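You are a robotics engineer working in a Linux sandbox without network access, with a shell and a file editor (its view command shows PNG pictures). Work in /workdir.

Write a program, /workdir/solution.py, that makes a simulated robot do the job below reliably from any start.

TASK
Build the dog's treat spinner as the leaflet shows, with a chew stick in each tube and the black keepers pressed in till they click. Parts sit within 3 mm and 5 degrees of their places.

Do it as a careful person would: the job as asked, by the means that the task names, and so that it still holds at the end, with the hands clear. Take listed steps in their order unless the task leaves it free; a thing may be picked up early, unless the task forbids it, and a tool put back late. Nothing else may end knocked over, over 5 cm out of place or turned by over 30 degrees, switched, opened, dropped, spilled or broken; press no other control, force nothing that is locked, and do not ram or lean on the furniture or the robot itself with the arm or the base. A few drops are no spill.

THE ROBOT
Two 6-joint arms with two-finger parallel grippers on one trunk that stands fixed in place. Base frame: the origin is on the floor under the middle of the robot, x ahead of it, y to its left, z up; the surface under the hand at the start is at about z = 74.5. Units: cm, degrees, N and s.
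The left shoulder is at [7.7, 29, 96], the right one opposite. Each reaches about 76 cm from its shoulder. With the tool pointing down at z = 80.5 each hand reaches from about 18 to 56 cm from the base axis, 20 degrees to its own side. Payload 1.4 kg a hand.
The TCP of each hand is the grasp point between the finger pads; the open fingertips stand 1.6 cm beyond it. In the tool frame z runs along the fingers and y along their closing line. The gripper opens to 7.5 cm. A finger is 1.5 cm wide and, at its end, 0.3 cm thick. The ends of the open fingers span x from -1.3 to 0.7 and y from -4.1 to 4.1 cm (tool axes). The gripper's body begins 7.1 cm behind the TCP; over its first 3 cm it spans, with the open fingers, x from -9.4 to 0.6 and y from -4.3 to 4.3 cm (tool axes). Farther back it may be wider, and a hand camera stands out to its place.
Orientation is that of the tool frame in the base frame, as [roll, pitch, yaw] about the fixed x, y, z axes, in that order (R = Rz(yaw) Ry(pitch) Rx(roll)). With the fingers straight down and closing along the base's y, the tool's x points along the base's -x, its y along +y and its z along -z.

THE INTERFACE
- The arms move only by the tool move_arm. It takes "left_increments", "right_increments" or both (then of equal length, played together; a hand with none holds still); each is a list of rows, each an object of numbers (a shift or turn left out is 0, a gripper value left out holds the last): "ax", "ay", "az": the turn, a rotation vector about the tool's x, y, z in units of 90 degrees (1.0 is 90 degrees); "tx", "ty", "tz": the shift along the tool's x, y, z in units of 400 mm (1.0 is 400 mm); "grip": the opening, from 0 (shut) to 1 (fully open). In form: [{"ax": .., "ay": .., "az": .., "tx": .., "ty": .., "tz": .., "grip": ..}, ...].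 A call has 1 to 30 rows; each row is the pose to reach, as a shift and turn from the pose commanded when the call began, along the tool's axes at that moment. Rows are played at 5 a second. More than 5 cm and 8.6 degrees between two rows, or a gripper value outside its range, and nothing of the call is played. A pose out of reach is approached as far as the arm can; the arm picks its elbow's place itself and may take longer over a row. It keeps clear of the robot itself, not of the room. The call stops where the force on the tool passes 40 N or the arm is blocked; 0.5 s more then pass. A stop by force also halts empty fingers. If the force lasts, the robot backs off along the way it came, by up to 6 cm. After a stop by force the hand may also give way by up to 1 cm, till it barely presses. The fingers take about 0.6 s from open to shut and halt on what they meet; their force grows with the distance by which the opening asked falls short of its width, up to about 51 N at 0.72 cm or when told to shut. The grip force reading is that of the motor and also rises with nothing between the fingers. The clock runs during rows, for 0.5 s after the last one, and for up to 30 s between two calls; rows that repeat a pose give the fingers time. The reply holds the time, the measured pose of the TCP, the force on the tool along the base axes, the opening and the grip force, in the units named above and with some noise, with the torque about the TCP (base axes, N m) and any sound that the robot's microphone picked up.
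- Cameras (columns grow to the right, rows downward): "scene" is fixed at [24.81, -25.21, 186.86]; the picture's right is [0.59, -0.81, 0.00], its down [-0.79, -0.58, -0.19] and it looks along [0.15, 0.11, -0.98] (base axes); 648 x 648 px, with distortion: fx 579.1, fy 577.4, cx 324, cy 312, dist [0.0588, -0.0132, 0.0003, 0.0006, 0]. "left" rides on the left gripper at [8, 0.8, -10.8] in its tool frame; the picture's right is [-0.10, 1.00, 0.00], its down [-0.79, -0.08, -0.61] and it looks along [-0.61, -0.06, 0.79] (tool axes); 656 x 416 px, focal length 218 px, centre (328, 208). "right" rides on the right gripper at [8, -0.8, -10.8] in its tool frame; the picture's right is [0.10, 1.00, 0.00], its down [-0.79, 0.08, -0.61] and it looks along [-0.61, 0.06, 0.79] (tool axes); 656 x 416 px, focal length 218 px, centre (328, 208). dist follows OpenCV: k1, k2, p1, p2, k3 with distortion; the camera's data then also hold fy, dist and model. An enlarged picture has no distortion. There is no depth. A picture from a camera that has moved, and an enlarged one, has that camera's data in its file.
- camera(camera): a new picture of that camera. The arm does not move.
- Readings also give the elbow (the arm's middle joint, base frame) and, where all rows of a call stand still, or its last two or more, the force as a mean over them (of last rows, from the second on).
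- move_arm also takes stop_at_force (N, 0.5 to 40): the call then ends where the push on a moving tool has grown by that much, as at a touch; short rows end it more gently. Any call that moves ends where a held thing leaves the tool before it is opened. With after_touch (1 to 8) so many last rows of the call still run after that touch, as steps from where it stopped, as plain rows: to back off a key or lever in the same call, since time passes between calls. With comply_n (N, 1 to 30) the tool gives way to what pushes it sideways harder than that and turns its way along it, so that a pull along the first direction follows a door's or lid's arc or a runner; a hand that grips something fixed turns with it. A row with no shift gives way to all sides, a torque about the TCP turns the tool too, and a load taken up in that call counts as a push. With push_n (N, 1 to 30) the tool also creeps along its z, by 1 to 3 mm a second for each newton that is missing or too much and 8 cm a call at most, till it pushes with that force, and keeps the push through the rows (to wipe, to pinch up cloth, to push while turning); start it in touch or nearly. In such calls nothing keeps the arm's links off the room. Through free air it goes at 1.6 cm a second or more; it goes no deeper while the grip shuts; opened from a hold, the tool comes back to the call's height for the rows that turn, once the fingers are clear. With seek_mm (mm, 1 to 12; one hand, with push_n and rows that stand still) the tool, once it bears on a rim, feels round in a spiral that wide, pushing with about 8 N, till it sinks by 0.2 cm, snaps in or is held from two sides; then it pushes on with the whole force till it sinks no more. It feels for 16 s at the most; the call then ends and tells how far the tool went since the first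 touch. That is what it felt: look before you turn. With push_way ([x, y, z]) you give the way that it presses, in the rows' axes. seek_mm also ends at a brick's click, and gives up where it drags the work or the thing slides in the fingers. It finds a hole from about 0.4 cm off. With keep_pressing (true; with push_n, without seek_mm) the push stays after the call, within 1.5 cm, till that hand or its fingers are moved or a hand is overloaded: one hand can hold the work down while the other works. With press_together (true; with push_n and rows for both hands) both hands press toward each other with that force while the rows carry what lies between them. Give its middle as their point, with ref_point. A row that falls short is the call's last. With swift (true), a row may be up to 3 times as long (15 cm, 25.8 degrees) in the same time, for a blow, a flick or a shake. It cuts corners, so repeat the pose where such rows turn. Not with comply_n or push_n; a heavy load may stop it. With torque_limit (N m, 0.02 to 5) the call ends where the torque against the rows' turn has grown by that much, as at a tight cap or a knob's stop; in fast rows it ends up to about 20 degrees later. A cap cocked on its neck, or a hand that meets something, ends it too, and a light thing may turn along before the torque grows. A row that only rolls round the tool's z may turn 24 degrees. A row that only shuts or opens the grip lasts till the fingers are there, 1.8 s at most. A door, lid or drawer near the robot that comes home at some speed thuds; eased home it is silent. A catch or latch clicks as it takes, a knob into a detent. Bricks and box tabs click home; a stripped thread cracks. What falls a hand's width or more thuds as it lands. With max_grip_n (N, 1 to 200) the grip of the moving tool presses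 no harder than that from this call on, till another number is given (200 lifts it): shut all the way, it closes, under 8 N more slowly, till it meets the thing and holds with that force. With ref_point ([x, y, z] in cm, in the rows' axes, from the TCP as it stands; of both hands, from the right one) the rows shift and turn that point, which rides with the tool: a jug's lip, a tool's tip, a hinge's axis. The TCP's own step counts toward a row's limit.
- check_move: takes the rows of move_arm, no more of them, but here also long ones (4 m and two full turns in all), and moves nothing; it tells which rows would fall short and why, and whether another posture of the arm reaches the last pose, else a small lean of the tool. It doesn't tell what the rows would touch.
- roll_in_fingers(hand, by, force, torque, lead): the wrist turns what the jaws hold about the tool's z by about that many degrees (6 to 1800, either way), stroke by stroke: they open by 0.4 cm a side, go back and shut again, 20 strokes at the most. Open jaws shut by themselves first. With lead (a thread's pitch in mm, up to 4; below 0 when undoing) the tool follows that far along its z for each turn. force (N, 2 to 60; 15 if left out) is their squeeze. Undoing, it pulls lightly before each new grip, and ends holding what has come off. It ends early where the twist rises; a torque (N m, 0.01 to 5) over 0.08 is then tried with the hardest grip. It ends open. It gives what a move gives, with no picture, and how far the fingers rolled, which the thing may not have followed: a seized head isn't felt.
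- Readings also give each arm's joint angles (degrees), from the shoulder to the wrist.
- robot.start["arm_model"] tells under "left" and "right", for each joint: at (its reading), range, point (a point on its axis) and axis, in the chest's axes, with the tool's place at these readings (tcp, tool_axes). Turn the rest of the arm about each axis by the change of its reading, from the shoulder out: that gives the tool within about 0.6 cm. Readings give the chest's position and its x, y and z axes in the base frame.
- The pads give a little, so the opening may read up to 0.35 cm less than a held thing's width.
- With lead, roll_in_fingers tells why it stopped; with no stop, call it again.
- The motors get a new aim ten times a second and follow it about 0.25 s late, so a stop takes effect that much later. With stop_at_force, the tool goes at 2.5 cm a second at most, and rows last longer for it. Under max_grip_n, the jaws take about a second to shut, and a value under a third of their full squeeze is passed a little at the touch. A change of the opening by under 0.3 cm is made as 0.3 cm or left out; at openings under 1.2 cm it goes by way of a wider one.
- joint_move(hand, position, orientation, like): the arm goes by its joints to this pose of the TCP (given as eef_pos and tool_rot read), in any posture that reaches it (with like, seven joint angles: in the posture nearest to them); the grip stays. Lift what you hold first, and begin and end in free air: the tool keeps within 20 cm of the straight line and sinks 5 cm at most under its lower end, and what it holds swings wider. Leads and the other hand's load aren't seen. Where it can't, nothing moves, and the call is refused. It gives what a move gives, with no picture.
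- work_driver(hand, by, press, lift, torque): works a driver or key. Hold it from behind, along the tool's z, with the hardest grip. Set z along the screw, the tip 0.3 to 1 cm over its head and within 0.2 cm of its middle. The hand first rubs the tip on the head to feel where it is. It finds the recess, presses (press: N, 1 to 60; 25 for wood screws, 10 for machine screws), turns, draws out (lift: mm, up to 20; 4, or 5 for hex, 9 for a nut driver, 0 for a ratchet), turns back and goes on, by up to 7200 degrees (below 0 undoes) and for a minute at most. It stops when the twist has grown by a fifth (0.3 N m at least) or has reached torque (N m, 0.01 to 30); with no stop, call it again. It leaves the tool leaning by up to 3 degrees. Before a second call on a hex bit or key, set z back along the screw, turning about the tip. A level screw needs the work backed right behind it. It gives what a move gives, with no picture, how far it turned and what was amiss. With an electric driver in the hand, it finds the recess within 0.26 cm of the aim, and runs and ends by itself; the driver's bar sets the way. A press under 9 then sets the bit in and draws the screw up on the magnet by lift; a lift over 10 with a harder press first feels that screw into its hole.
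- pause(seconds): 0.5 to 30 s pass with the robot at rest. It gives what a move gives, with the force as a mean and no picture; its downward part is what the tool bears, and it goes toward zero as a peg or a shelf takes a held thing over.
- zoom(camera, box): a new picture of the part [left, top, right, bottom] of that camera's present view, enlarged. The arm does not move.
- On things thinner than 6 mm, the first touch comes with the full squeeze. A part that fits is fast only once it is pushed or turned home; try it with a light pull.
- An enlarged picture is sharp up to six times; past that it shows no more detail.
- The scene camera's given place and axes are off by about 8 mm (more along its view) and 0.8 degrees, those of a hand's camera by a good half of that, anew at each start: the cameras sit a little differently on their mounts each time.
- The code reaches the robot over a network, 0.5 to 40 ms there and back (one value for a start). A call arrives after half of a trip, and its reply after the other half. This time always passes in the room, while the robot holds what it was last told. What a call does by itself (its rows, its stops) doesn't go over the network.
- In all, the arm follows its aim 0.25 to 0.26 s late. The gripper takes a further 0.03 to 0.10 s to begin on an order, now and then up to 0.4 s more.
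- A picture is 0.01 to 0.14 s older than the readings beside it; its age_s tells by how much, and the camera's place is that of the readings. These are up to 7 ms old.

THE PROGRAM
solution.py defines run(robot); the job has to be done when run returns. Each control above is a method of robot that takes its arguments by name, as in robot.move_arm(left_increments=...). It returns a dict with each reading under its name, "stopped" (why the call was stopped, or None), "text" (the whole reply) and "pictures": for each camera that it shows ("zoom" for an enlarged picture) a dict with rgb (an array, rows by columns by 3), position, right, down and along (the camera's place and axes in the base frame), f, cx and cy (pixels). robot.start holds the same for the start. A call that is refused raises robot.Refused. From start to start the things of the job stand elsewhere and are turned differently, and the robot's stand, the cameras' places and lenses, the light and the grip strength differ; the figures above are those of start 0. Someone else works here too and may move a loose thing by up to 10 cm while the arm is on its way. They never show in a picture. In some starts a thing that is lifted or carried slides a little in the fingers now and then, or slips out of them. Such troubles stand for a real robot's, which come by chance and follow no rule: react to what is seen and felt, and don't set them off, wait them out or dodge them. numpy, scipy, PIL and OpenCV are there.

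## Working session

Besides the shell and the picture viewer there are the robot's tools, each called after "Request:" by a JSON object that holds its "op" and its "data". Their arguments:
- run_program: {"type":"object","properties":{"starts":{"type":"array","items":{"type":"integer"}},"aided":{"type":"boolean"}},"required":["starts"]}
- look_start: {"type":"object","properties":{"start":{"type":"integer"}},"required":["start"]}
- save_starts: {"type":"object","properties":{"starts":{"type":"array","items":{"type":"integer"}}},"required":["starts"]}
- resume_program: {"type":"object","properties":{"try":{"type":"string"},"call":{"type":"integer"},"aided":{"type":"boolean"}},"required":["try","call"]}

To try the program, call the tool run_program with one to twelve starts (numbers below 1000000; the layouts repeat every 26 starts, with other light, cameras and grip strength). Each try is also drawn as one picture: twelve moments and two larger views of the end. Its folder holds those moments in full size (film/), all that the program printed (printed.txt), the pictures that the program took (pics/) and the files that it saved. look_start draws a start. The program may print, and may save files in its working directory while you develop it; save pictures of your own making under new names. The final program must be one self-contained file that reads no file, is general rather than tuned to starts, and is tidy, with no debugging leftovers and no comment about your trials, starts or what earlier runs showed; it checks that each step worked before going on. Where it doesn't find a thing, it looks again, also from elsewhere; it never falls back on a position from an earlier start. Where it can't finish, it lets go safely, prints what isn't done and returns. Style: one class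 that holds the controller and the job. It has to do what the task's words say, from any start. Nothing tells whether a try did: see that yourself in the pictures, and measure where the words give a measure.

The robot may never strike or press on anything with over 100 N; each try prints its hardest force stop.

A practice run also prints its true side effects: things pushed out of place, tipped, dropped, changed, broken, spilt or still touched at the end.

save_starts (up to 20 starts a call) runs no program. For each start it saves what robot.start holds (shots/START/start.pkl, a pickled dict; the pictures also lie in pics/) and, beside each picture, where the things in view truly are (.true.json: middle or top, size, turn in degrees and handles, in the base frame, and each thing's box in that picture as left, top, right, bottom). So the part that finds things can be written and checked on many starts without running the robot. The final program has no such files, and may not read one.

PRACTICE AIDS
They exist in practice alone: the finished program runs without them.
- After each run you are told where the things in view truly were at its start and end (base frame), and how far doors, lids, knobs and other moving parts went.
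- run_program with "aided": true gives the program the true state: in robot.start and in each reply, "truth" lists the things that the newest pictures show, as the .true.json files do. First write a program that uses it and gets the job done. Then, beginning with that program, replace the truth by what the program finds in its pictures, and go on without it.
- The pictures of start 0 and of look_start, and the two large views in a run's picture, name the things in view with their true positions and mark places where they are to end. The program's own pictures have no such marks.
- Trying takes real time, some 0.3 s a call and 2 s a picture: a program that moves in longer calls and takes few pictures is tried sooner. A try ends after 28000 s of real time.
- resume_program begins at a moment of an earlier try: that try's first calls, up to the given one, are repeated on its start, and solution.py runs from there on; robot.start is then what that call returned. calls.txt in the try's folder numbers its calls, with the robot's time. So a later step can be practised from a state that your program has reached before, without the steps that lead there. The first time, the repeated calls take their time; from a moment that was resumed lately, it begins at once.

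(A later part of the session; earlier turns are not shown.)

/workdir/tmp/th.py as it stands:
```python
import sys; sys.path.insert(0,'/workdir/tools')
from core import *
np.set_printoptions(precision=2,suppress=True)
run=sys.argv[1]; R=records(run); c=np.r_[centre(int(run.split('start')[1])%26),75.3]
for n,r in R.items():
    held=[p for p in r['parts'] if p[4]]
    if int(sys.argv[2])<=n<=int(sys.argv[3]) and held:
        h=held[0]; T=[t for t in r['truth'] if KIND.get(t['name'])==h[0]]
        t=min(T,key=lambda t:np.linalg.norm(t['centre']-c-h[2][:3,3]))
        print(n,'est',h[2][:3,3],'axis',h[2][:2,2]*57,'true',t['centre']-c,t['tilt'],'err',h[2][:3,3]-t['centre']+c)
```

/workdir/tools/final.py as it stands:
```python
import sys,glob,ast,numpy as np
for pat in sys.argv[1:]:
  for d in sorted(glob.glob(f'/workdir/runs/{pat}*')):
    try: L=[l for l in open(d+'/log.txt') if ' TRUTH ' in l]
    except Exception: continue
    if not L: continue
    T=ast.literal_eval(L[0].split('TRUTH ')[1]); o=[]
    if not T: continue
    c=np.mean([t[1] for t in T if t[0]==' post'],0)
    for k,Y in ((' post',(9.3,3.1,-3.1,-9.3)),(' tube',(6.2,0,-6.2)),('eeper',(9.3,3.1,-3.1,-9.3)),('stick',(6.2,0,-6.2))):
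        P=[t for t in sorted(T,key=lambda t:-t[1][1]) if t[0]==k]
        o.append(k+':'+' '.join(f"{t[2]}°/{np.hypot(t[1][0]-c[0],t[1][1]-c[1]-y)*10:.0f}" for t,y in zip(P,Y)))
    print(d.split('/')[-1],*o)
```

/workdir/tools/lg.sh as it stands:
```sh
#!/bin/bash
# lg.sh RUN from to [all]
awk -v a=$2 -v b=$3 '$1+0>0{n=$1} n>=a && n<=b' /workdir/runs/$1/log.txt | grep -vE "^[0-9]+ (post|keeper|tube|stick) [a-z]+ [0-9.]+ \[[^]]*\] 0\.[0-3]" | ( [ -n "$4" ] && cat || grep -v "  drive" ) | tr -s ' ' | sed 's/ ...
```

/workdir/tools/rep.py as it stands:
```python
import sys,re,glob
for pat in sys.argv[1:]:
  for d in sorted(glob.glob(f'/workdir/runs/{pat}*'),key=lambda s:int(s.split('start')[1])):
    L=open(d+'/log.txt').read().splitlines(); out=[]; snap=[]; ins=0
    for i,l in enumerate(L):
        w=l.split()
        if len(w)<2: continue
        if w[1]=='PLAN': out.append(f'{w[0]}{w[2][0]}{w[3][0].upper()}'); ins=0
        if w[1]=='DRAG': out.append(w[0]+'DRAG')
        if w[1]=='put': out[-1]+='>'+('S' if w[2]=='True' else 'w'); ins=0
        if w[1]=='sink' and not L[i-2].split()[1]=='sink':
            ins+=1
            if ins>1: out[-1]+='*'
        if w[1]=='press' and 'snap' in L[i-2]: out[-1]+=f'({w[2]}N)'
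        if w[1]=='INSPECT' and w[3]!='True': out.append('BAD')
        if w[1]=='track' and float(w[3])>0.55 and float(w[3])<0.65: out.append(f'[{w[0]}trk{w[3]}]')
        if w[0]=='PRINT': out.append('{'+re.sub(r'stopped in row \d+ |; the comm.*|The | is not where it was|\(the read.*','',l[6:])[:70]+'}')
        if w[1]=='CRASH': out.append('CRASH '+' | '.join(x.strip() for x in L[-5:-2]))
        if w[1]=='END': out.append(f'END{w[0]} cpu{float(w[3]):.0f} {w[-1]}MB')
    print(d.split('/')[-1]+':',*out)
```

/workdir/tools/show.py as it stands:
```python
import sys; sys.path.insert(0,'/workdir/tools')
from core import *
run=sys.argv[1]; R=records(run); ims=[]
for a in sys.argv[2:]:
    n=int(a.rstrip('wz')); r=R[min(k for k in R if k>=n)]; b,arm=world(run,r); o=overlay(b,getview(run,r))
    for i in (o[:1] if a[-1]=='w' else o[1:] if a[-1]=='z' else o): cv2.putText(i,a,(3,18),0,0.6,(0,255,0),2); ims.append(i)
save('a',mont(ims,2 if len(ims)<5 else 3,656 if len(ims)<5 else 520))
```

Request:
{"op": "run_program", "data": {"starts": [22,23,25,28,47], "aided": true}}

```text
start 22: the program ran to its end; ended at 1104 s after 963 calls; force stops 0; side effects: none; picture: runs/023_start22/film.png
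truly, at the start (base frame, cm): forked post middle [53.3, 19.2, 81.5], turned -65.0 degrees; forked post middle [49.1, 5.2, 77.5], turned 66.0 degrees; forked post middle [32.9, -4.0, 76.2], turned -89.0 degrees; forked post middle [53.6, 24.5, 81.5], turned 124.0 degrees; treat tube middle [43.6, -44.0, 80.0], turned 101.0 degrees; chew stick middle [33.2, -33.5, 80.1], turned -90.0 degrees; treat tube middle [33.3, -13.3, 80.0], turned 87.0 degrees; chew stick middle [33.2, -40.5, 80.1], turned -90.0 degrees; treat tube middle [28.2, -61.8, 76.4], turned -18.0 degrees; chew stick middle [33.2, -47.5, 80.1], turned -90.0 degrees; axle keeper middle [29.4, 27.4, 76.2], turned 153.0 degrees; axle keeper middle [44.5, 4.6, 76.2], turned -39.0 degrees; axle keeper middle [36.8, 6.1, 76.2], turned 104.0 degrees; axle keeper middle [30.3, 4.5, 76.2], turned -6.0 degrees; tea towel middle [20.0, 65.2, 88.2], its own corners [[3.3, 76.5, 88.0], [3.5, 76.1, 88.2], [4.2, 76.2, 88.3], [4.6, 76.2, 88.6]], 27% lying open; ironing board middle [10.0, 65.0, 43.9], turned 0.0 degrees
truly, at the end (base frame, cm): forked post middle [45.7, -9.4, 82.1], turned -91.0 degrees; forked post middle [45.7, -21.8, 82.1], turned -90.0 degrees; forked post middle [45.7, -15.6, 82.1], turned -90.0 degrees; forked post middle [45.7, -3.2, 82.1], turned 90.0 degrees; treat tube middle [45.7, -6.4, 84.6], turned -90.0 degrees; chew stick middle [45.6, -18.7, 86.1], turned 31.0 degrees; treat tube middle [45.7, -12.5, 84.6], turned 90.0 degrees; chew stick middle [45.7, -12.5, 86.1], turned 15.0 degrees; treat tube middle [45.8, -18.8, 84.6], turned -90.0 degrees; chew stick middle [45.7, -6.2, 86.1], turned -31.0 degrees; axle keeper middle [45.7, -21.8, 88.5], turned -90.0 degrees; axle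 keeper middle [45.7, -9.4, 88.5], turned 88.0 degrees; axle keeper middle [45.7, -3.2, 88.5], turned 90.0 degrees; axle keeper middle [45.7, -15.6, 88.5], turned 89.0 degrees; tea towel middle [20.0, 65.2, 88.2], its own corners [[3.3, 76.5, 88.0], [3.5, 76.1, 88.2], [4.2, 76.2, 88.3], [4.6, 76.2, 88.6]], 27% lying open; ironing board middle [10.0, 65.0, 43.9], turned 0.0 degrees

start 23: the program ran to its end; ended at 1093 s after 988 calls; force stops 0; side effects: none; picture: runs/023_start23/film.png
truly, at the start (base frame, cm): forked post middle [37.5, 20.0, 81.5], turned 94.0 degrees; forked post middle [27.4, 24.4, 75.9], turned 0.0 degrees; forked post middle [46.7, 7.4, 77.9], turned 90.0 degrees; forked post middle [32.9, -13.5, 76.2], turned -88.0 degrees; treat tube middle [52.3, -56.1, 76.4], turned 25.0 degrees; chew stick middle [33.2, -28.5, 80.1], turned -90.0 degrees; treat tube middle [48.2, -32.2, 80.0], turned 98.0 degrees; chew stick middle [33.2, -35.5, 80.1], turned -90.0 degrees; treat tube middle [44.2, -40.2, 80.0], turned -66.0 degrees; chew stick middle [33.2, -42.5, 80.1], turned -90.0 degrees; axle keeper middle [48.6, 20.4, 76.2], turned 164.0 degrees; axle keeper middle [31.0, 8.1, 76.2], turned 133.0 degrees; axle keeper middle [27.9, 14.8, 76.0], turned -180.0 degrees; axle keeper middle [27.3, -1.9, 75.9], turned -180.0 degrees; spinner work board middle [45.7, -7.5, 75.9], turned -90.0 degrees; spinner base middle [45.7, -7.5, 76.4], turned -90.0 degrees
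truly, at the end (base frame, cm): forked post middle [45.7, -10.6, 82.1], turned 90.0 degrees; forked post middle [45.7, -4.4, 82.1], turned -90.0 degrees; forked post middle [45.7, -16.8, 82.1], turned -90.0 degrees; forked post middle [45.7, 1.8, 82.1], turned -90.0 degrees; treat tube middle [45.7, -1.3, 84.6], turned -90.0 degrees; chew stick middle [45.8, -13.6, 86.1], turned 31.0 degrees; treat tube middle [45.7, -7.5, 84.6], turned -91.0 degrees; chew stick middle [45.7, -7.4, 86.1], turned 44.0 degrees; treat tube middle [45.7, -13.7, 84.6], turned 90.0 degrees; chew stick middle [45.8, -1.3, 86.1], turned 60.0 degrees; axle keeper middle [45.7, -4.4, 88.5], turned 90.0 degrees; axle keeper middle [45.7, -10.6, 88.5], turned 90.0 degrees; axle keeper middle [45.7, 1.8, 88.5], turned 90.0 degrees; axle keeper middle [45.7, -16.8, 88.5], turned -90.0 degrees; tea towel middle [20.0, 70.2, 88.2], its own corners [[3.3, 81.5, 88.0], [3.5, 81.1, 88.2], [4.2, 81.2, 88.3], [4.6, 81.2, 88.6]], 27% lying open; ironing board middle [10.0, 70.0, 43.9], turned 0.0 degrees

start 25: the program ran to its end; ended at 964 s after 854 calls; force stops 0; side effects: none; picture: runs/023_start25/film.png
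truly, at the start (base frame, cm): forked post middle [39.0, 47.0, 75.4], turned -49.0 degrees; forked post middle [35.3, 22.8, 77.0], turned 180.0 degrees; forked post middle [56.5, 15.5, 81.5], turned 129.0 degrees; forked post middle [38.9, 14.1, 81.5], turned -72.0 degrees; treat tube middle [53.9, -30.7, 80.0], turned 2.0 degrees; chew stick middle [38.2, -23.5, 80.1], turned -90.0 degrees; treat tube middle [45.2, -28.3, 80.0], turned -99.0 degrees; chew stick middle [38.2, -30.5, 80.1], turned -90.0 degrees; treat tube middle [61.5, -50.2, 76.4], turned -150.0 degrees; chew stick middle [38.2, -37.5, 80.1], turned -90.0 degrees; axle keeper middle [56.7, 20.4, 76.2], turned 102.0 degrees; axle keeper middle [52.5, 25.7, 76.2], turned -11.0 degrees; axle keeper middle [34.2, -3.3, 76.2], turned 140.0 degrees; axle keeper middle [38.4, 1.9, 76.2], turned -106.0 degrees; tea towel middle [25.0, 75.2, 88.2], its own corners [[8.3, 86.5, 88.0], [8.5, 86.1, 88.2], [9.2, 86.2, 88.3], [9.6, 86.2, 88.6]], 27% lying open; ironing board middle [15.0, 75.0, 43.9], turned 0.0 degrees
truly, at the end (base frame, cm): forked post middle [50.7, 6.8, 82.1], turned 90.0 degrees; forked post middle [50.7, 0.6, 82.1], turned 90.0 degrees; forked post middle [50.7, -5.6, 82.1], turned 90.0 degrees; forked post middle [50.7, -11.8, 82.1], turned -90.0 degrees; treat tube middle [50.7, 3.7, 84.6], turned 90.0 degrees; chew stick middle [50.8, -2.6, 86.1], turned 0.0 degrees; treat tube middle [50.7, -2.5, 84.6], turned -90.0 degrees; chew stick middle [50.8, -8.7, 86.1], turned -90.0 degrees; treat tube middle [50.7, -8.7, 84.6], turned -90.0 degrees; chew stick middle [50.7, 3.6, 86.1], turned -91.0 degrees; axle keeper middle [50.7, 6.8, 88.5], turned 90.0 degrees; axle keeper middle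 [50.7, -5.6, 88.5], turned 89.0 degrees; axle keeper middle [50.7, -11.8, 88.5], turned -90.0 degrees; axle keeper middle [50.7, 0.6, 88.5], turned 90.0 degrees; tea towel middle [25.0, 75.2, 88.2], its own corners [[8.3, 86.5, 88.0], [8.5, 86.1, 88.2], [9.2, 86.2, 88.3], [9.6, 86.2, 88.6]], 27% lying open

start 28: the program ran to its end; ended at 1184 s after 982 calls; force stops 0; side effects: none; picture: runs/023_start28/film.png
truly, at the start (base frame, cm): forked post middle [44.7, 38.4, 76.9], turned 0.0 degrees; forked post middle [64.6, 41.4, 76.2], turned -73.0 degrees; forked post middle [49.1, 44.6, 75.9], turned -90.0 degrees; forked post middle [55.5, 19.5, 77.1], turned -89.0 degrees; treat tube middle [64.5, -28.8, 80.0], turned 15.0 degrees; chew stick middle [48.2, -18.5, 80.1], turned -90.0 degrees; treat tube middle [54.1, -22.6, 80.0], turned 3.0 degrees; chew stick middle [48.2, -25.5, 80.1], turned -90.0 degrees; treat tube middle [55.5, -36.5, 80.0], turned -149.0 degrees; chew stick middle [48.2, -32.5, 80.1], turned -90.0 degrees; axle keeper middle [49.3, 15.8, 76.2], turned 7.0 degrees; axle keeper middle [43.4, 34.6, 76.2], turned 180.0 degrees; axle keeper middle [43.8, 10.2, 76.2], turned -174.0 degrees; axle keeper middle [66.9, 27.3, 76.2], turned -20.0 degrees; tea towel middle [35.0, 80.2, 88.2], its own corners [[18.3, 91.5, 88.0], [18.5, 91.1, 88.2], [19.2, 91.2, 88.3], [19.6, 91.2, 88.6]], 27% lying open; ironing board middle [25.0, 80.0, 43.9], turned 0.0 degrees
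truly, at the end (base frame, cm): forked post middle [60.7, -6.8, 82.1], turned 90.0 degrees; forked post middle [60.7, 11.8, 82.1], turned 91.0 degrees; forked post middle [60.7, -0.6, 82.1], turned 90.0 degrees; forked post middle [60.7, 5.6, 82.1], turned 90.0 degrees; treat tube middle [60.7, 8.7, 84.6], turned -91.0 degrees; chew stick middle [60.7, 8.7, 86.1], turned -90.0 degrees; treat tube middle [60.7, 2.5, 84.6], turned 90.0 degrees; chew stick middle [60.6, 2.4, 86.1], turned -16.0 degrees; treat tube middle [60.8, -3.8, 84.6], turned -90.0 degrees; chew stick middle [60.6, -3.8, 86.1], turned -91.0 degrees; axle keeper middle [60.7, -6.8, 88.5], turned -90.0 degrees; axle keeper middle [60.7, -0.6, 88.5], turned 90.0 degrees; axle keeper middle [60.7, 5.6, 88.5], turned -90.0 degrees; axle keeper middle [60.7, 11.8, 88.5], turned 91.0 degrees; tea towel middle [35.0, 80.2, 88.2], its own corners [[18.3, 91.5, 88.0], [18.5, 91.1, 88.2], [19.2, 91.2, 88.3], [19.6, 91.2, 88.6]], 27% lying open; ironing board middle [25.0, 80.0, 43.9], turned 0.0 degrees

start 47: the program ran to its end; ended at 1284 s after 1120 calls; force stops 0; side effects: none; picture: runs/023_start47/film.png
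truly, at the start (base frame, cm): forked post middle [45.3, 14.1, 77.0], turned 180.0 degrees; forked post middle [42.2, 21.9, 75.9], turned 0.0 degrees; forked post middle [46.0, -3.6, 76.2], turned -11.0 degrees; forked post middle [63.5, 10.7, 76.2], turned -148.0 degrees; treat tube middle [49.4, -55.3, 76.4], turned 169.0 degrees; chew stick middle [48.2, -28.5, 80.1], turned -90.0 degrees; treat tube middle [45.2, -10.7, 80.0], turned -131.0 degrees; chew stick middle [48.2, -35.5, 80.1], turned -90.0 degrees; treat tube middle [59.6, -34.8, 80.0], turned -69.0 degrees; chew stick middle [48.2, -42.5, 80.1], turned -90.0 degrees; axle keeper middle [44.0, 4.9, 76.2], turned -164.0 degrees; axle keeper middle [66.1, 24.5, 76.2], turned -46.0 degrees; axle keeper middle [45.4, 10.2, 76.2], turned 107.0 degrees; axle keeper middle [52.6, 22.4, 76.2], turned 160.0 degrees; spinner work board middle [60.7, -7.5, 75.9], turned -90.0 degrees; spinner base middle [60.7, -7.5, 76.4], turned -90.0 degrees
truly, at the end (base frame, cm): forked post middle [60.7, -4.4, 82.1], turned 90.0 degrees; forked post middle [60.7, -10.6, 82.1], turned -90.0 degrees; forked post middle [60.7, -16.8, 82.1], turned 90.0 degrees; forked post middle [60.7, 1.8, 82.1], turned -90.0 degrees; treat tube middle [60.7, -1.3, 84.6], turned -90.0 degrees; chew stick middle [60.6, -1.4, 86.1], turned -105.0 degrees; treat tube middle [60.8, -7.6, 84.7], turned -90.0 degrees; chew stick middle [60.5, -7.6, 86.1], turned -60.0 degrees; treat tube middle [60.8, -13.7, 84.7], turned 90.0 degrees; chew stick middle [60.6, -13.7, 86.1], turned -59.0 degrees; axle keeper middle [60.7, -16.8, 88.5], turned 90.0 degrees; axle keeper middle [60.7, -4.4, 88.5], turned 89.0 degrees; axle keeper middle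 [60.7, -10.6, 88.5], turned 90.0 degrees; axle keeper middle [60.7, 1.8, 88.5], turned 90.0 degrees; tea towel middle [35.0, 70.2, 88.2], its own corners [[18.3, 81.5, 88.0], [18.5, 81.1, 88.2], [19.2, 81.2, 88.3], [19.6, 81.2, 88.6]], 27% lying open; ironing board middle [25.0, 70.0, 43.9], turned 0.0 degrees
```

```bash
cd /workdir; python3 tools/rep.py 023; python3 tools/final.py 023; grep -E " (swing|centre|INSPECT stick|PLAN stick)" runs/023_start47/log.txt | tr -s ' ' | awk '{ if ($2=="swing") printf "%s ", $(NF-1); else if ($2=="centre") {$2=""; printf "%s ", $0} else printf "\n%s %s %s ", $1,$2,$4 }' | tail -9
```

```text
023_start22: 84pR>S 115pL {post.} {post.} 140pR>w 162pR>S 194pL>w 216pL>S 248pL>w 271pL>S 305tR>S 339tR>S 371tR>w 393tR>S 426kL>w 448kR>S(14N) 488kR>w 509kL>w 536kR>S(17N) 577kL>w [600trk0.64] 600kL>w 627kR>S(20N) 678kR>w 700kL>w 729kR>S(17N) 770sR>S 823sR>S [856trk0.59] 864sR>S [909trk0.63] [920trk0.56] [928trk0.57] {spinner is built.} END962 cpu104 861MB
023_start23: 83pR>S 115pL>S 151pL>w 180pL>S 215pR>w 236pL>S 269tR>S 304tR>S 338tR>w 359tR>w [380trk0.62] 380tR>S******* 492kR>S(14N) 528kR>w 550kL>w 577kR>S(17N) 615kL>w 637kL>w 662kL>S(17N) 746kL>w 768kL>S(14N) 810sR>S 861sR>S 912sR>S {spinner is built.} END987 cpu86 855MB
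023_start25: 42pR>S 74pL>S 107pL>w 129pL>S 160pL 164pL>w 185pL>S 217tR>S 252tR>S 286tR>w 308tR>w 329tR>S 362kR>S(14N) 397kL {keeper.} 410kL>w {keeper.} 444kL>w 466kL>w 491kR>S(17N) 535kL>w 557kL>S(14N) 592kL>w 614kL>S(14N) 658sR>S 710sR>S 764sR>S {spinner is built.} END853 cpu89 633MB
023_start28: 84pL>w 106pR>S 141pL>w 169pL>S 206pL>w 234pL>S 275DRAG 291pL>w 318pL>S 353tR>w 376tL>S 410tR>S 444tR>S 478kL>w 500kR>S(14N) 537kL>w 559kL>w 583kL>S(17N) 640kL>w [662trk0.6] 662kL {keeper.} 675kL>w 698kL>S(14N) 734kL 737kL>w 761kL>S(17N) 817sL>S 859sR>S 904sR>S [938trk0.64] [949trk0.62] {spinner is built.} END981 cpu134 848MB
023_start47: 83pL>w 105pR>S 137pL>S* 183pL>w 206pL>S* 253pL>S>w 281pL>S 313tR 317tR>w 339tR>S>w 364tR>S>w 389tR>S* 432tR>S 465tR>w 486tR>S 519kL>w 541kL>w 567kR>S**(14N) 642kR>w 663kL>w 688kR>S(14N) 725kL>w 750kL>w 775kR>S(14N) 833DRAG 849DRAG 864kL>w 885kL>S(14N) 922sR>S 973sR>S 1026sR>S [1082trk0.64] [1093trk0.63] BAD {spinner is built.} END1119 cpu168 869MB
023_start22  post:0°/0 0°/0 0°/0 0°/0  tube:0°/1 1°/0 2°/1 eeper:0°/0 0°/0 0°/0 0°/0 stick:0°/1 1°/0 2°/1
023_start23  post:0°/0 0°/0 0°/0 0°/0  tube:0°/0 0°/0 0°/0 eeper:0°/0 0°/0 0°/0 0°/0 stick:0°/1 0°/1 0°/1
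023_start25  post:0°/0 0°/0 0°/0 0°/0  tube:0°/0 1°/0 1°/0 eeper:0°/0 0°/0 0°/0 0°/0 stick:0°/1 1°/1 1°/1
023_start28  post:0°/0 0°/0 0°/0 0°/0  tube:0°/0 1°/0 1°/1 eeper:0°/0 0°/0 0°/0 0°/0 stick:0°/0 1°/1 1°/1
023_start47  post:0°/0 0°/0 0°/0 0°/0  tube:1°/0 3°/1 3°/1 eeper:0°/0 0°/0 0°/0 0°/0 stick:1°/1 3°/2 3°/1
965 INSPECT True -2.58 -2.61 0.1 -2.52 
973 PLAN right 1000  [ 0.22 -0.15] 1003  [ 0.02 -0.23] 1006  [-0.06 -0.09] 1009  [0.25 0.14] 
1018 INSPECT True -3.49 -3.39 -3.47 -3.46 
1026 PLAN right 1053  [-0.3 -0.19] 1056  [ 0.24 -0.02] 1059  [-0.12 -0.12] 1062  [0.02 0.06] 
1071 INSPECT True -0.57 -1.83 -3.62 -0.04 
1082 INSPECT True -0.39 -1.65 0. -0.13 
1093 INSPECT True -1.64 -1.63 -1.61 -1.63 
1104 INSPECT False 
1109 INSPECT True -3.22 -3.22 -3.22 -3.23 
```

View /workdir/runs/023_start47/film.png

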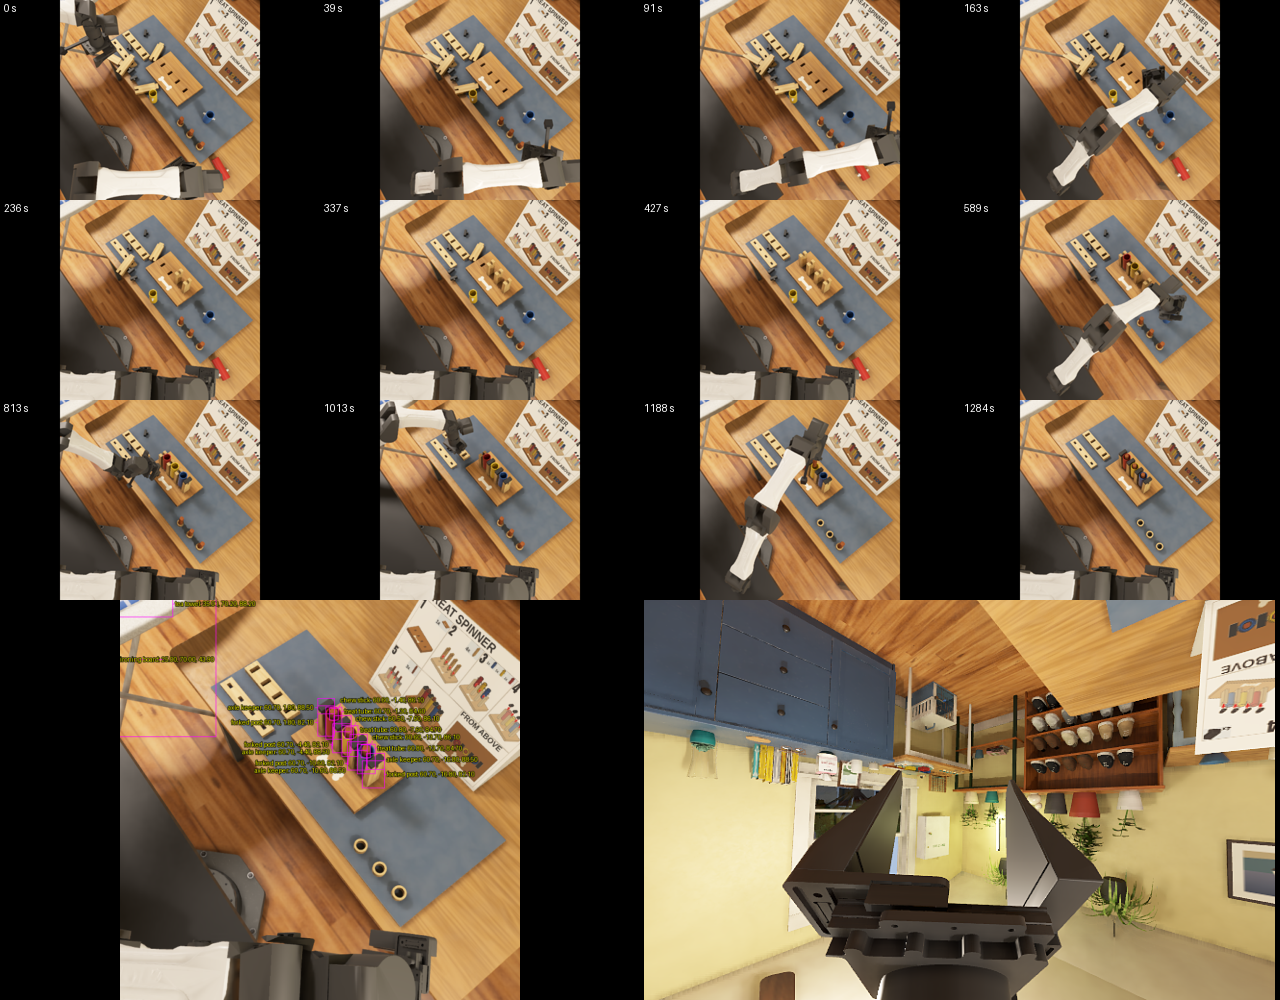

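```bash
cd /workdir && tools/lg.sh 023_start23 359 492 | cut -c1-130 | grep -v "grip" | awk 'NR<42 || (NR>42 && !/sink/)' | uniq | cut -c1-110; python3 tmp/th.py 023_start23 380 492 | cut -c1-150; python3 tools/show.py 023_start23 380z 383z 390z 398z
```

```text
359 track tube 0.23 [-0.27 0.18 -0.06 0.57 0.14 -2.45]
359 track tube 0.73 [-0.47 0.03 -0.14 0.15 5.52 0.04]
359 PLAN tube right 8.7 3.8 [-4.91 -36.93 1.87] z [0.16 0.35 -0.92] x [-0.06 0.94 0.34] [[0. 0. 4.]]
362 track tube 0.69 [0.05 0.15 -0.13 0.1 0.18 -0.34]
368 hold [0.91 0.] 0.67 [0.1 0.01 -0.03 0.02 -0.51 0.19]
368 put False [4.5 -37. 4.75] [0. 0. 1.] tool z [0.9 0.24 -0.35]
371 hold [0.87 0.78] 0.73 [-0.03 -0.01 0.06 -0.05 -0.06 0.05]
374 hold [0.83 0.73] 0.73 [0.02 0. -0.02 -0.08 0.04 0.01]
376 sink 0.08 0 [0.02 0.01 0.1] [-1.6 0. 1.5]
380 track tube 0.62 [-0.12 0.02 -0.03 -0.14 0.03 0.23]
380 PLAN tube right 4.2 3.8 [4.41 -36.97 4.82] z [0. -0.5 -0.87] x [-0.01 0.87 -0.5] [[0. 0. 3.]]
384 track tube 0.67 [0.13 -0.09 -0.06 -1.21 0.16 3.37]
390 hold [0.92 0.] 0.72 [-0.03 -0.03 -0.03 0.17 -0.57 -0.24]
390 put True [-0.01 6.17 9.3] [0. 0. 1.] tool z [-0. 0.49 -0.87]
394 hold [0.91 0.89] 0.74 [0.01 0. -0.02 -0.06 -0.09 -0.08]
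399 hold [0.96 0.88] 0.55 [0.09 -0.03 -0.09 -0.12 0.19 -0.13]
399 hold [0.96 0.88] 0.57 [0.13 -0.03 -0.14 -0.53 0.19 -0.15]
399 hold [0.96 0.88] 0.57 [0.13 -0.03 -0.14 -0.55 0.19 -0.2]
399 hold [0.96 0.88] 0.58 [0.13 -0.03 -0.14 -0.5 0.2 -0.1]
401 sink 1.55 0 [-0. 0.28 2.02] [-0.2 -0.9 6.2]
402 sink 2.02 4 [-0.09 0.09 2.03] [-2.2 -1.7 1.9]
403 sink 1.55 0 [-0.08 0.37 2.05] [2. -0.7 7.]
404 sink 2.0 0 [-0.09 0.13 2.1] [-3.4 -1.7 -0.6]
409 hold [0.96 0.87] 0.58 [-0.08 0.02 0.06 0.01 -0.49 0.25]
409 hold [0.96 0.87] 0.54 [0.03 0.02 0.22 0.24 2.57 -0.64]
409 hold [0.96 0.87] 0.56 [0.03 0.01 0.22 -3.2 2.66 -6.63]
409 hold [0.96 0.87] 0.56 [0.04 0.01 0.21 -2.88 2.7 -6.07]
411 sink 1.55 0 [-0.05 0.28 2.04] [-2.1 -0.6 4.4]
412 sink 2.04 4 [-0.1 0.04 2.08] [-2.6 -1.1 1.9]
413 sink 1.55 0 [-0.03 0.41 2.07] [0.4 -0.1 3.6]
414 sink 2.02 0 [-0.07 0.11 2.14] [-1.4 -0.8 0.3]
419 hold [0.96 0.87] 0.57 [-0.02 -0. 0.03 0.05 0.34 -0.27]
419 hold [0.96 0.87] 0.59 [-0.01 0. 0.01 -5.06 0.12 -9.21]
419 hold [0.96 0.87] 0.57 [-0.01 0. 0.01 -4.82 0.07 -8.8]
419 hold [0.96 0.87] 0.56 [-0.01 0. 0.01 -4.86 0.07 -8.76]
421 sink 1.55 0 [0.04 0.25 2.02] [-3.4 -3.1 4.4]
422 sink 2.02 4 [-0.05 -0.08 2.08] [-2.1 -1.7 3.2]
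423 sink 1.55 0 [-0.02 0.25 2.05] [-2. -2.2 5.1]
424 sink 2.0 0 [-0. -0.04 2.22] [-0.3 0.2 -0.2]
429 hold [0.96 0.88] 0.49 [0.12 -0.04 -0.14 -0.14 -0.09 0.27]
429 hold [0.96 0.88] 0.53 [0.28 -0.05 -0.04 0.33 3.03 -0.75]
429 hold [0.96 0.88] 0.53 [0.28 -0.05 -0.05 0.34 2.98 -0.75]
439 hold [0.95 0.88] 0.49 [0.06 -0.02 -0.07 -0.21 0.21 -0.28]
439 hold [0.95 0.88] 0.5 [0.09 -0.03 -0.11 -2.51 0.26 -4.57]
439 hold [0.95 0.88] 0.5 [-0.12 0.03 0.13 -2.97 -0.45 -5.74]
439 hold [0.95 0.88] 0.52 [0.09 -0.03 -0.11 -2.7 0.24 -4.9]
449 hold [0.96 0.85] 0.54 [-0.15 0.06 0.18 0.33 -0.28 0.14]
449 hold [0.96 0.85] 0.63 [-0.05 0.06 0.34 -5.15 2.52 -9.92]
449 hold [0.96 0.85] 0.62 [-0.05 0.06 0.33 -4.9 2.44 -9.48]
449 hold [0.96 0.85] 0.62 [-0.07 0.06 0.35 -2.37 2.34 -5.4]
465 hold [0.97 0.76] 0.54 [0.1 0.02 -0.06 -0.21 3.19 0.05]
465 hold [0.97 0.76] 0.75 [0.16 0.02 -0.13 -5.01 3.08 -6.97]
465 hold [0.97 0.76] 0.75 [0.16 0.02 -0.13 -5.02 3.04 -6.97]
465 hold [0.97 0.76] 0.75 [0.16 0.02 -0.13 -5.01 3.08 -6.97]
476 hold [0.97 0.88] 0.8 [-0.06 0. -0.02 -0.1 -1.1 0.05]
476 hold [0.97 0.88] 0.8 [-0.09 -0.01 0. 0.07 -1.38 0.01]
476 hold [0.97 0.88] 0.8 [-0.01 0.02 -0.05 -0.44 -0.56 0.03]
486 hold [0.96 0.86] 0.65 [-0.03 -0.01 0.1 0.22 0.87 -0.22]
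486 in [0.06 0.37 0.02 -1.05 -0. 0.44]
492 track tube 0.83 [0.06 -0.09 0.06 -0. -0.64 0.34]
492 INSPECT tube True [0.94 0.89] [0.06 -0.09 0.06 -0. -0.64 0.34]
492 PLAN keeper right 6.5 4.0 [-18.43 5.59 0.58] z [-0.09 0.71 -0.7] x [0.4 -0.62 -0.68] [[0. 0.25 1.]]
390 est [  4.51 -36.99   8.05] axis [0.23 0.96] true [  4.4 -37.    8. ] 0 err [0.11 0.01 0.05]
394 est [-5.09  5.91 11.95] axis [-0.31  0.66] true [-5.1  5.9 11.9] 2 err [0.01 0.01 0.05]
399 est [-0.13  6.16 11.74] axis [-0.14  0.42] true [-0.1  6.1 11.7] 2 err [-0.03  0.06  0.04]
409 est [-0.04  5.88 11.74] axis [0.17 0.28] true [-0.1  6.1 11.6] 1 err [ 0.06 -0.22  0.14]
419 est [ 0.12  6.16 12.02] axis [-0.07 -0.03] true [ 0.1  6.2 11.9] 1 err [ 0.02 -0.04  0.12]
429 est [-0.13  6.23 11.76] axis [0.23 0.1 ] true [-0.2  6.3 11.7] 1 err [ 0.07 -0.07  0.06]
439 est [-0.17  5.98 11.75] axis [0.07 0.01] true [-0.2  6.2 11.6] 1 err [ 0.03 -0.22  0.15]
449 est [ 0.16  6.23 11.97] axis [-0.03  0.01] true [ 0.1  6.6 11.8] 1 err [ 0.06 -0.37  0.17]
465 est [-0.08  5.95 11.78] axis [-0.12 -0.19] true [-0.1  5.9 11.9] 1 err [ 0.02  0.05 -0.12]
476 est [ 0.1   6.25 12.09] axis [-0.03  0.18] true [ 0.1  6.4 12.1] 2 err [-0.   -0.15 -0.01]
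486 est [0.04 6.44 9.39] axis [0.06 0.13] true [0.1 6.6 9.4] 1 err [-0.06 -0.16 -0.01]
```

View /workdir/tmp/a.png

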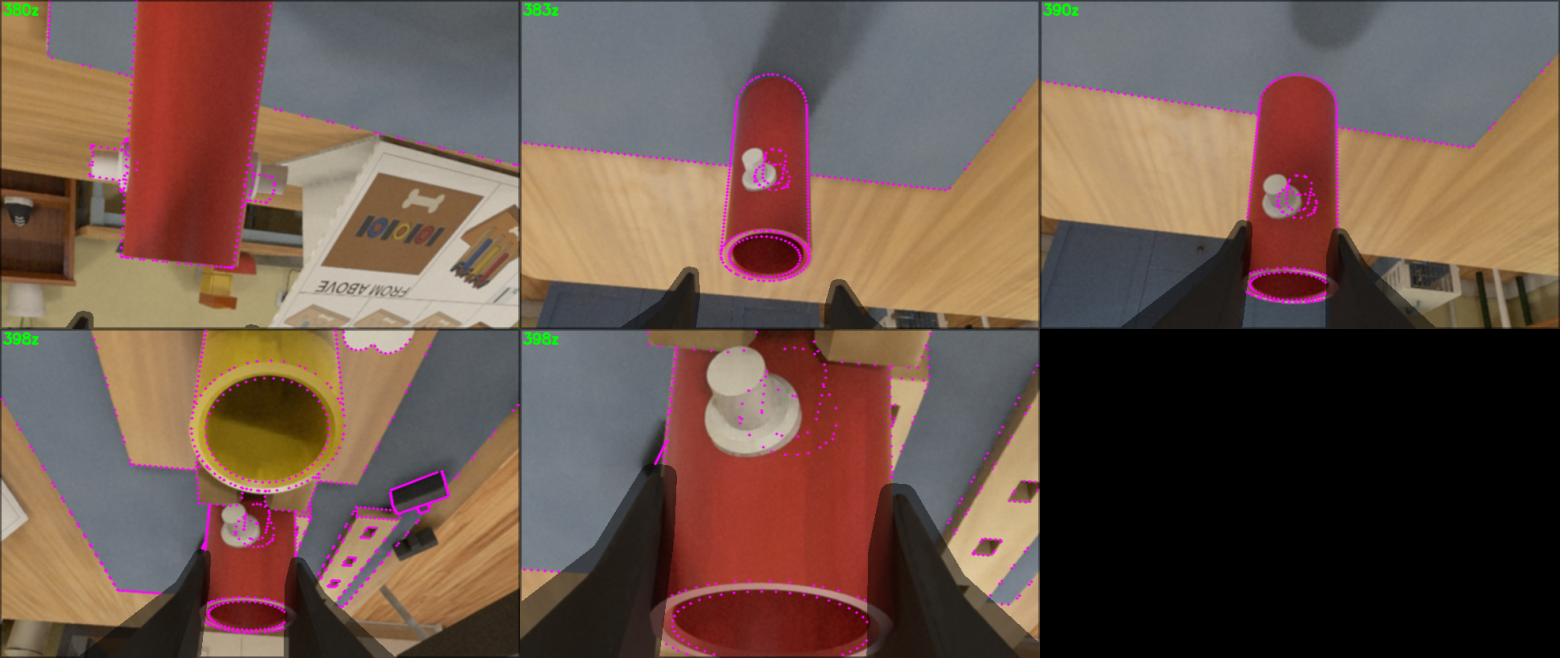

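```bash
cd /workdir && wc -l src/*.py && cat src/60_find.py
```

```text
    89 src/10_geom.py
   263 src/20_shapes.py
   142 src/25_grasps.py
   223 src/30_vision.py
   132 src/35_spot.py
   246 src/40_robot.py
   156 src/50_see.py
   106 src/60_find.py
   202 src/70_plan.py
   214 src/80_act.py
   156 src/90_job.py
    49 src/dev.py
    30 src/exp2.py
    25 src/spy.py
  2033 total
    # ------------------------------------------------------------ finding parts

    def judge(self, part, views, cov, slack, search=True):
        """Fit a part to the views. Returns how well (0 to 1) its edges, its colour and the room for it then agree."""
        others = self.things(part)
        share = fit_pose(part, views, others, cov, slack, self.rng if search else None)
        colour = colour_share(part, views, others) * (2 if part.kind == "tube" else 1)  # Tubes mirror what is near them.
        return share * min(0.3 + 0.8 * colour, 1) * np.clip(1 - 1.5 * overlap(part, others), 0, 1)

    def best_alike(self, part, views, merit):
        """Try the poses that look much like the part's present one, and keep the best."""
        start = best = part.T
        for turn in look_alikes(part.kind):
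            part.T = start @ turn
            other = self.judge(part, views, spread(0.3, 8), 0.4, False)
            if other > merit:
                best, merit = part.T, other
        part.T = best
        return self.judge(part, views, spread(0.3, 5), 0.2, False)

    def missing(self):
        """Kinds and colours of the parts whose places are not known."""
        wanted = collections.Counter((kind, colour) for kind in KIT for colour in KIT[kind])
        return wanted - collections.Counter((part.kind, part.colour) for part in self.parts)

    def spot_parts(self, views, low, high, floor):
        """Add the missing parts that the views show between the corners low and high (x, y), a little over floor."""
        low, high = np.r_[np.subtract(low, 7), floor], np.r_[np.add(high, 7), floor + 17.6]
        wanted = list(self.missing())
        layers = evidence(views, low, high, [colour for _, colour in wanted], self.things())
        for (kind, colour), layer in zip(wanted, layers[EDGE_BINS:]):
            doubtful = []
            tried = [(1, seat.T) for seat, _ in self.free_seats(kind) if seat.cost]
            for score, T in itertools.chain(tried, likely_poses(kind, layers[:EDGE_BINS], layer, low)):
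                part = Record(kind=kind, colour=colour, shape=SHAPES[kind], T=T, seat=None, done=False, checked=False, failed=[])
                if overlap(part, self.parts) > 0.3:
                    continue
                part.merit = self.judge(part, nearest_views(views, T), spread(0.4, (9, 9, 5)), 0.5)
                if part.merit > 0.35:
                    part.merit = self.best_alike(part, nearest_views(views, T), part.merit)
                self.note(kind, colour, round(score, 2), T[:3, 3].round(1), round(part.merit, 2), part.T[:3, 3].round(2), part.T[2, :3].round(2))
                (self.parts if part.merit > 0.72 else doubtful).append(part)
                if len(doubtful) > 12 or not self.missing()[kind, colour]:
                    break
            for part in sorted(doubtful, key=lambda part: -part.merit)[:6]:
                if self.missing()[kind, colour] and part.merit > 0.3:
                    part.merit = self.judge(part, nearest_views(views, part.T), spread(0.2, 4), 0.3)
                    afloat = overlap(part, self.things()) < -0.9
                    if part.merit > 0.5 and not afloat and part.T[0, 3] < 13:
                        self.parts.append(part)

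    def track(self, part, views):
        """Follow a part in new views. Returns whether it is still about where it was."""
        start = part.T
        for cov, slack, search in ((spread((0.2, 0.2, 0.1), (1, 1, 3)), 0.25, False), (spread(0.7, 10), 0.7, True)):
            part.T = start
            merit = self.judge(part, views, cov, slack, search)
            self.note("track", part.kind, round(merit, 2), difference(part.T, start) * [1, 1, 1, 57, 57, 57])
            if merit > 0.55:
                return True
        part.T = start
        return False

    def lose(self, part):
        print(f"The {part.kind} is not where it was.")
        self.parts = [other for other in self.parts if other is not part]
        self.doubted.append(part.T[:3, 3])
        if part.seat:
            part.seat.part = None

    def take_stock(self, views, low, high):
        """Find anew the loose parts between the corners low and high (x, y), in the views that could be located."""
        views = [view for view in views if any(view.fit)]
        if not views:
            return
        for part in [part for part in self.parts if not part.seat and (part.T[:2, 3].clip(low, high) == part.T[:2, 3]).all()]:
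            if not self.track(part, nearest_views(views, part.T)):
                self.lose(part)
        if self.missing():
            self.spot_parts(views, low, high, TABLE_TOP - 0.8)
        tops = [part.T[:2, 3] for part in self.parts if part.seat and np.abs(part.T[:2, 3].clip(low, high) - part.T[:2, 3]).max() < 4]
        if self.missing() and tops:
            self.spot_parts(views, np.min(tops, 0) - 4, np.max(tops, 0) + 4, 11.2)
        if not self.missing():
            self.doubted.clear()

    def search_around(self, middle):
        """Look from three sides at the place where a part was last seen."""
        views = [self.look_from(np.r_[middle[:2], 1], offset, 15) for offset in ((-9, 0, 36), (4, 9, 36), (4, -9, 36))]
        self.take_stock(views, middle[:2] - 13, middle[:2] + 13)

    def survey(self):
        """Locate the board and the arms, and look at the whole length of the table, each time along another line."""
        x, views = self.SURVEY_LINES[self.surveys], []
        self.surveys += 1
        for arm in self.arms:
            self.rest(arm)
        self.find_board()
        for arm in self.arms:
            for k in range(5 * self.calibrate(arm)):
                views.append(self.look_from(np.array([x, 12 * k * SIDE[arm.name], 1]), (6 * (-1) ** k, 0, 38), 15, arm))
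        self.take_stock(views, (x - 17, -60), (x + 22, 58))

    def note(self, *words):
        pass
```

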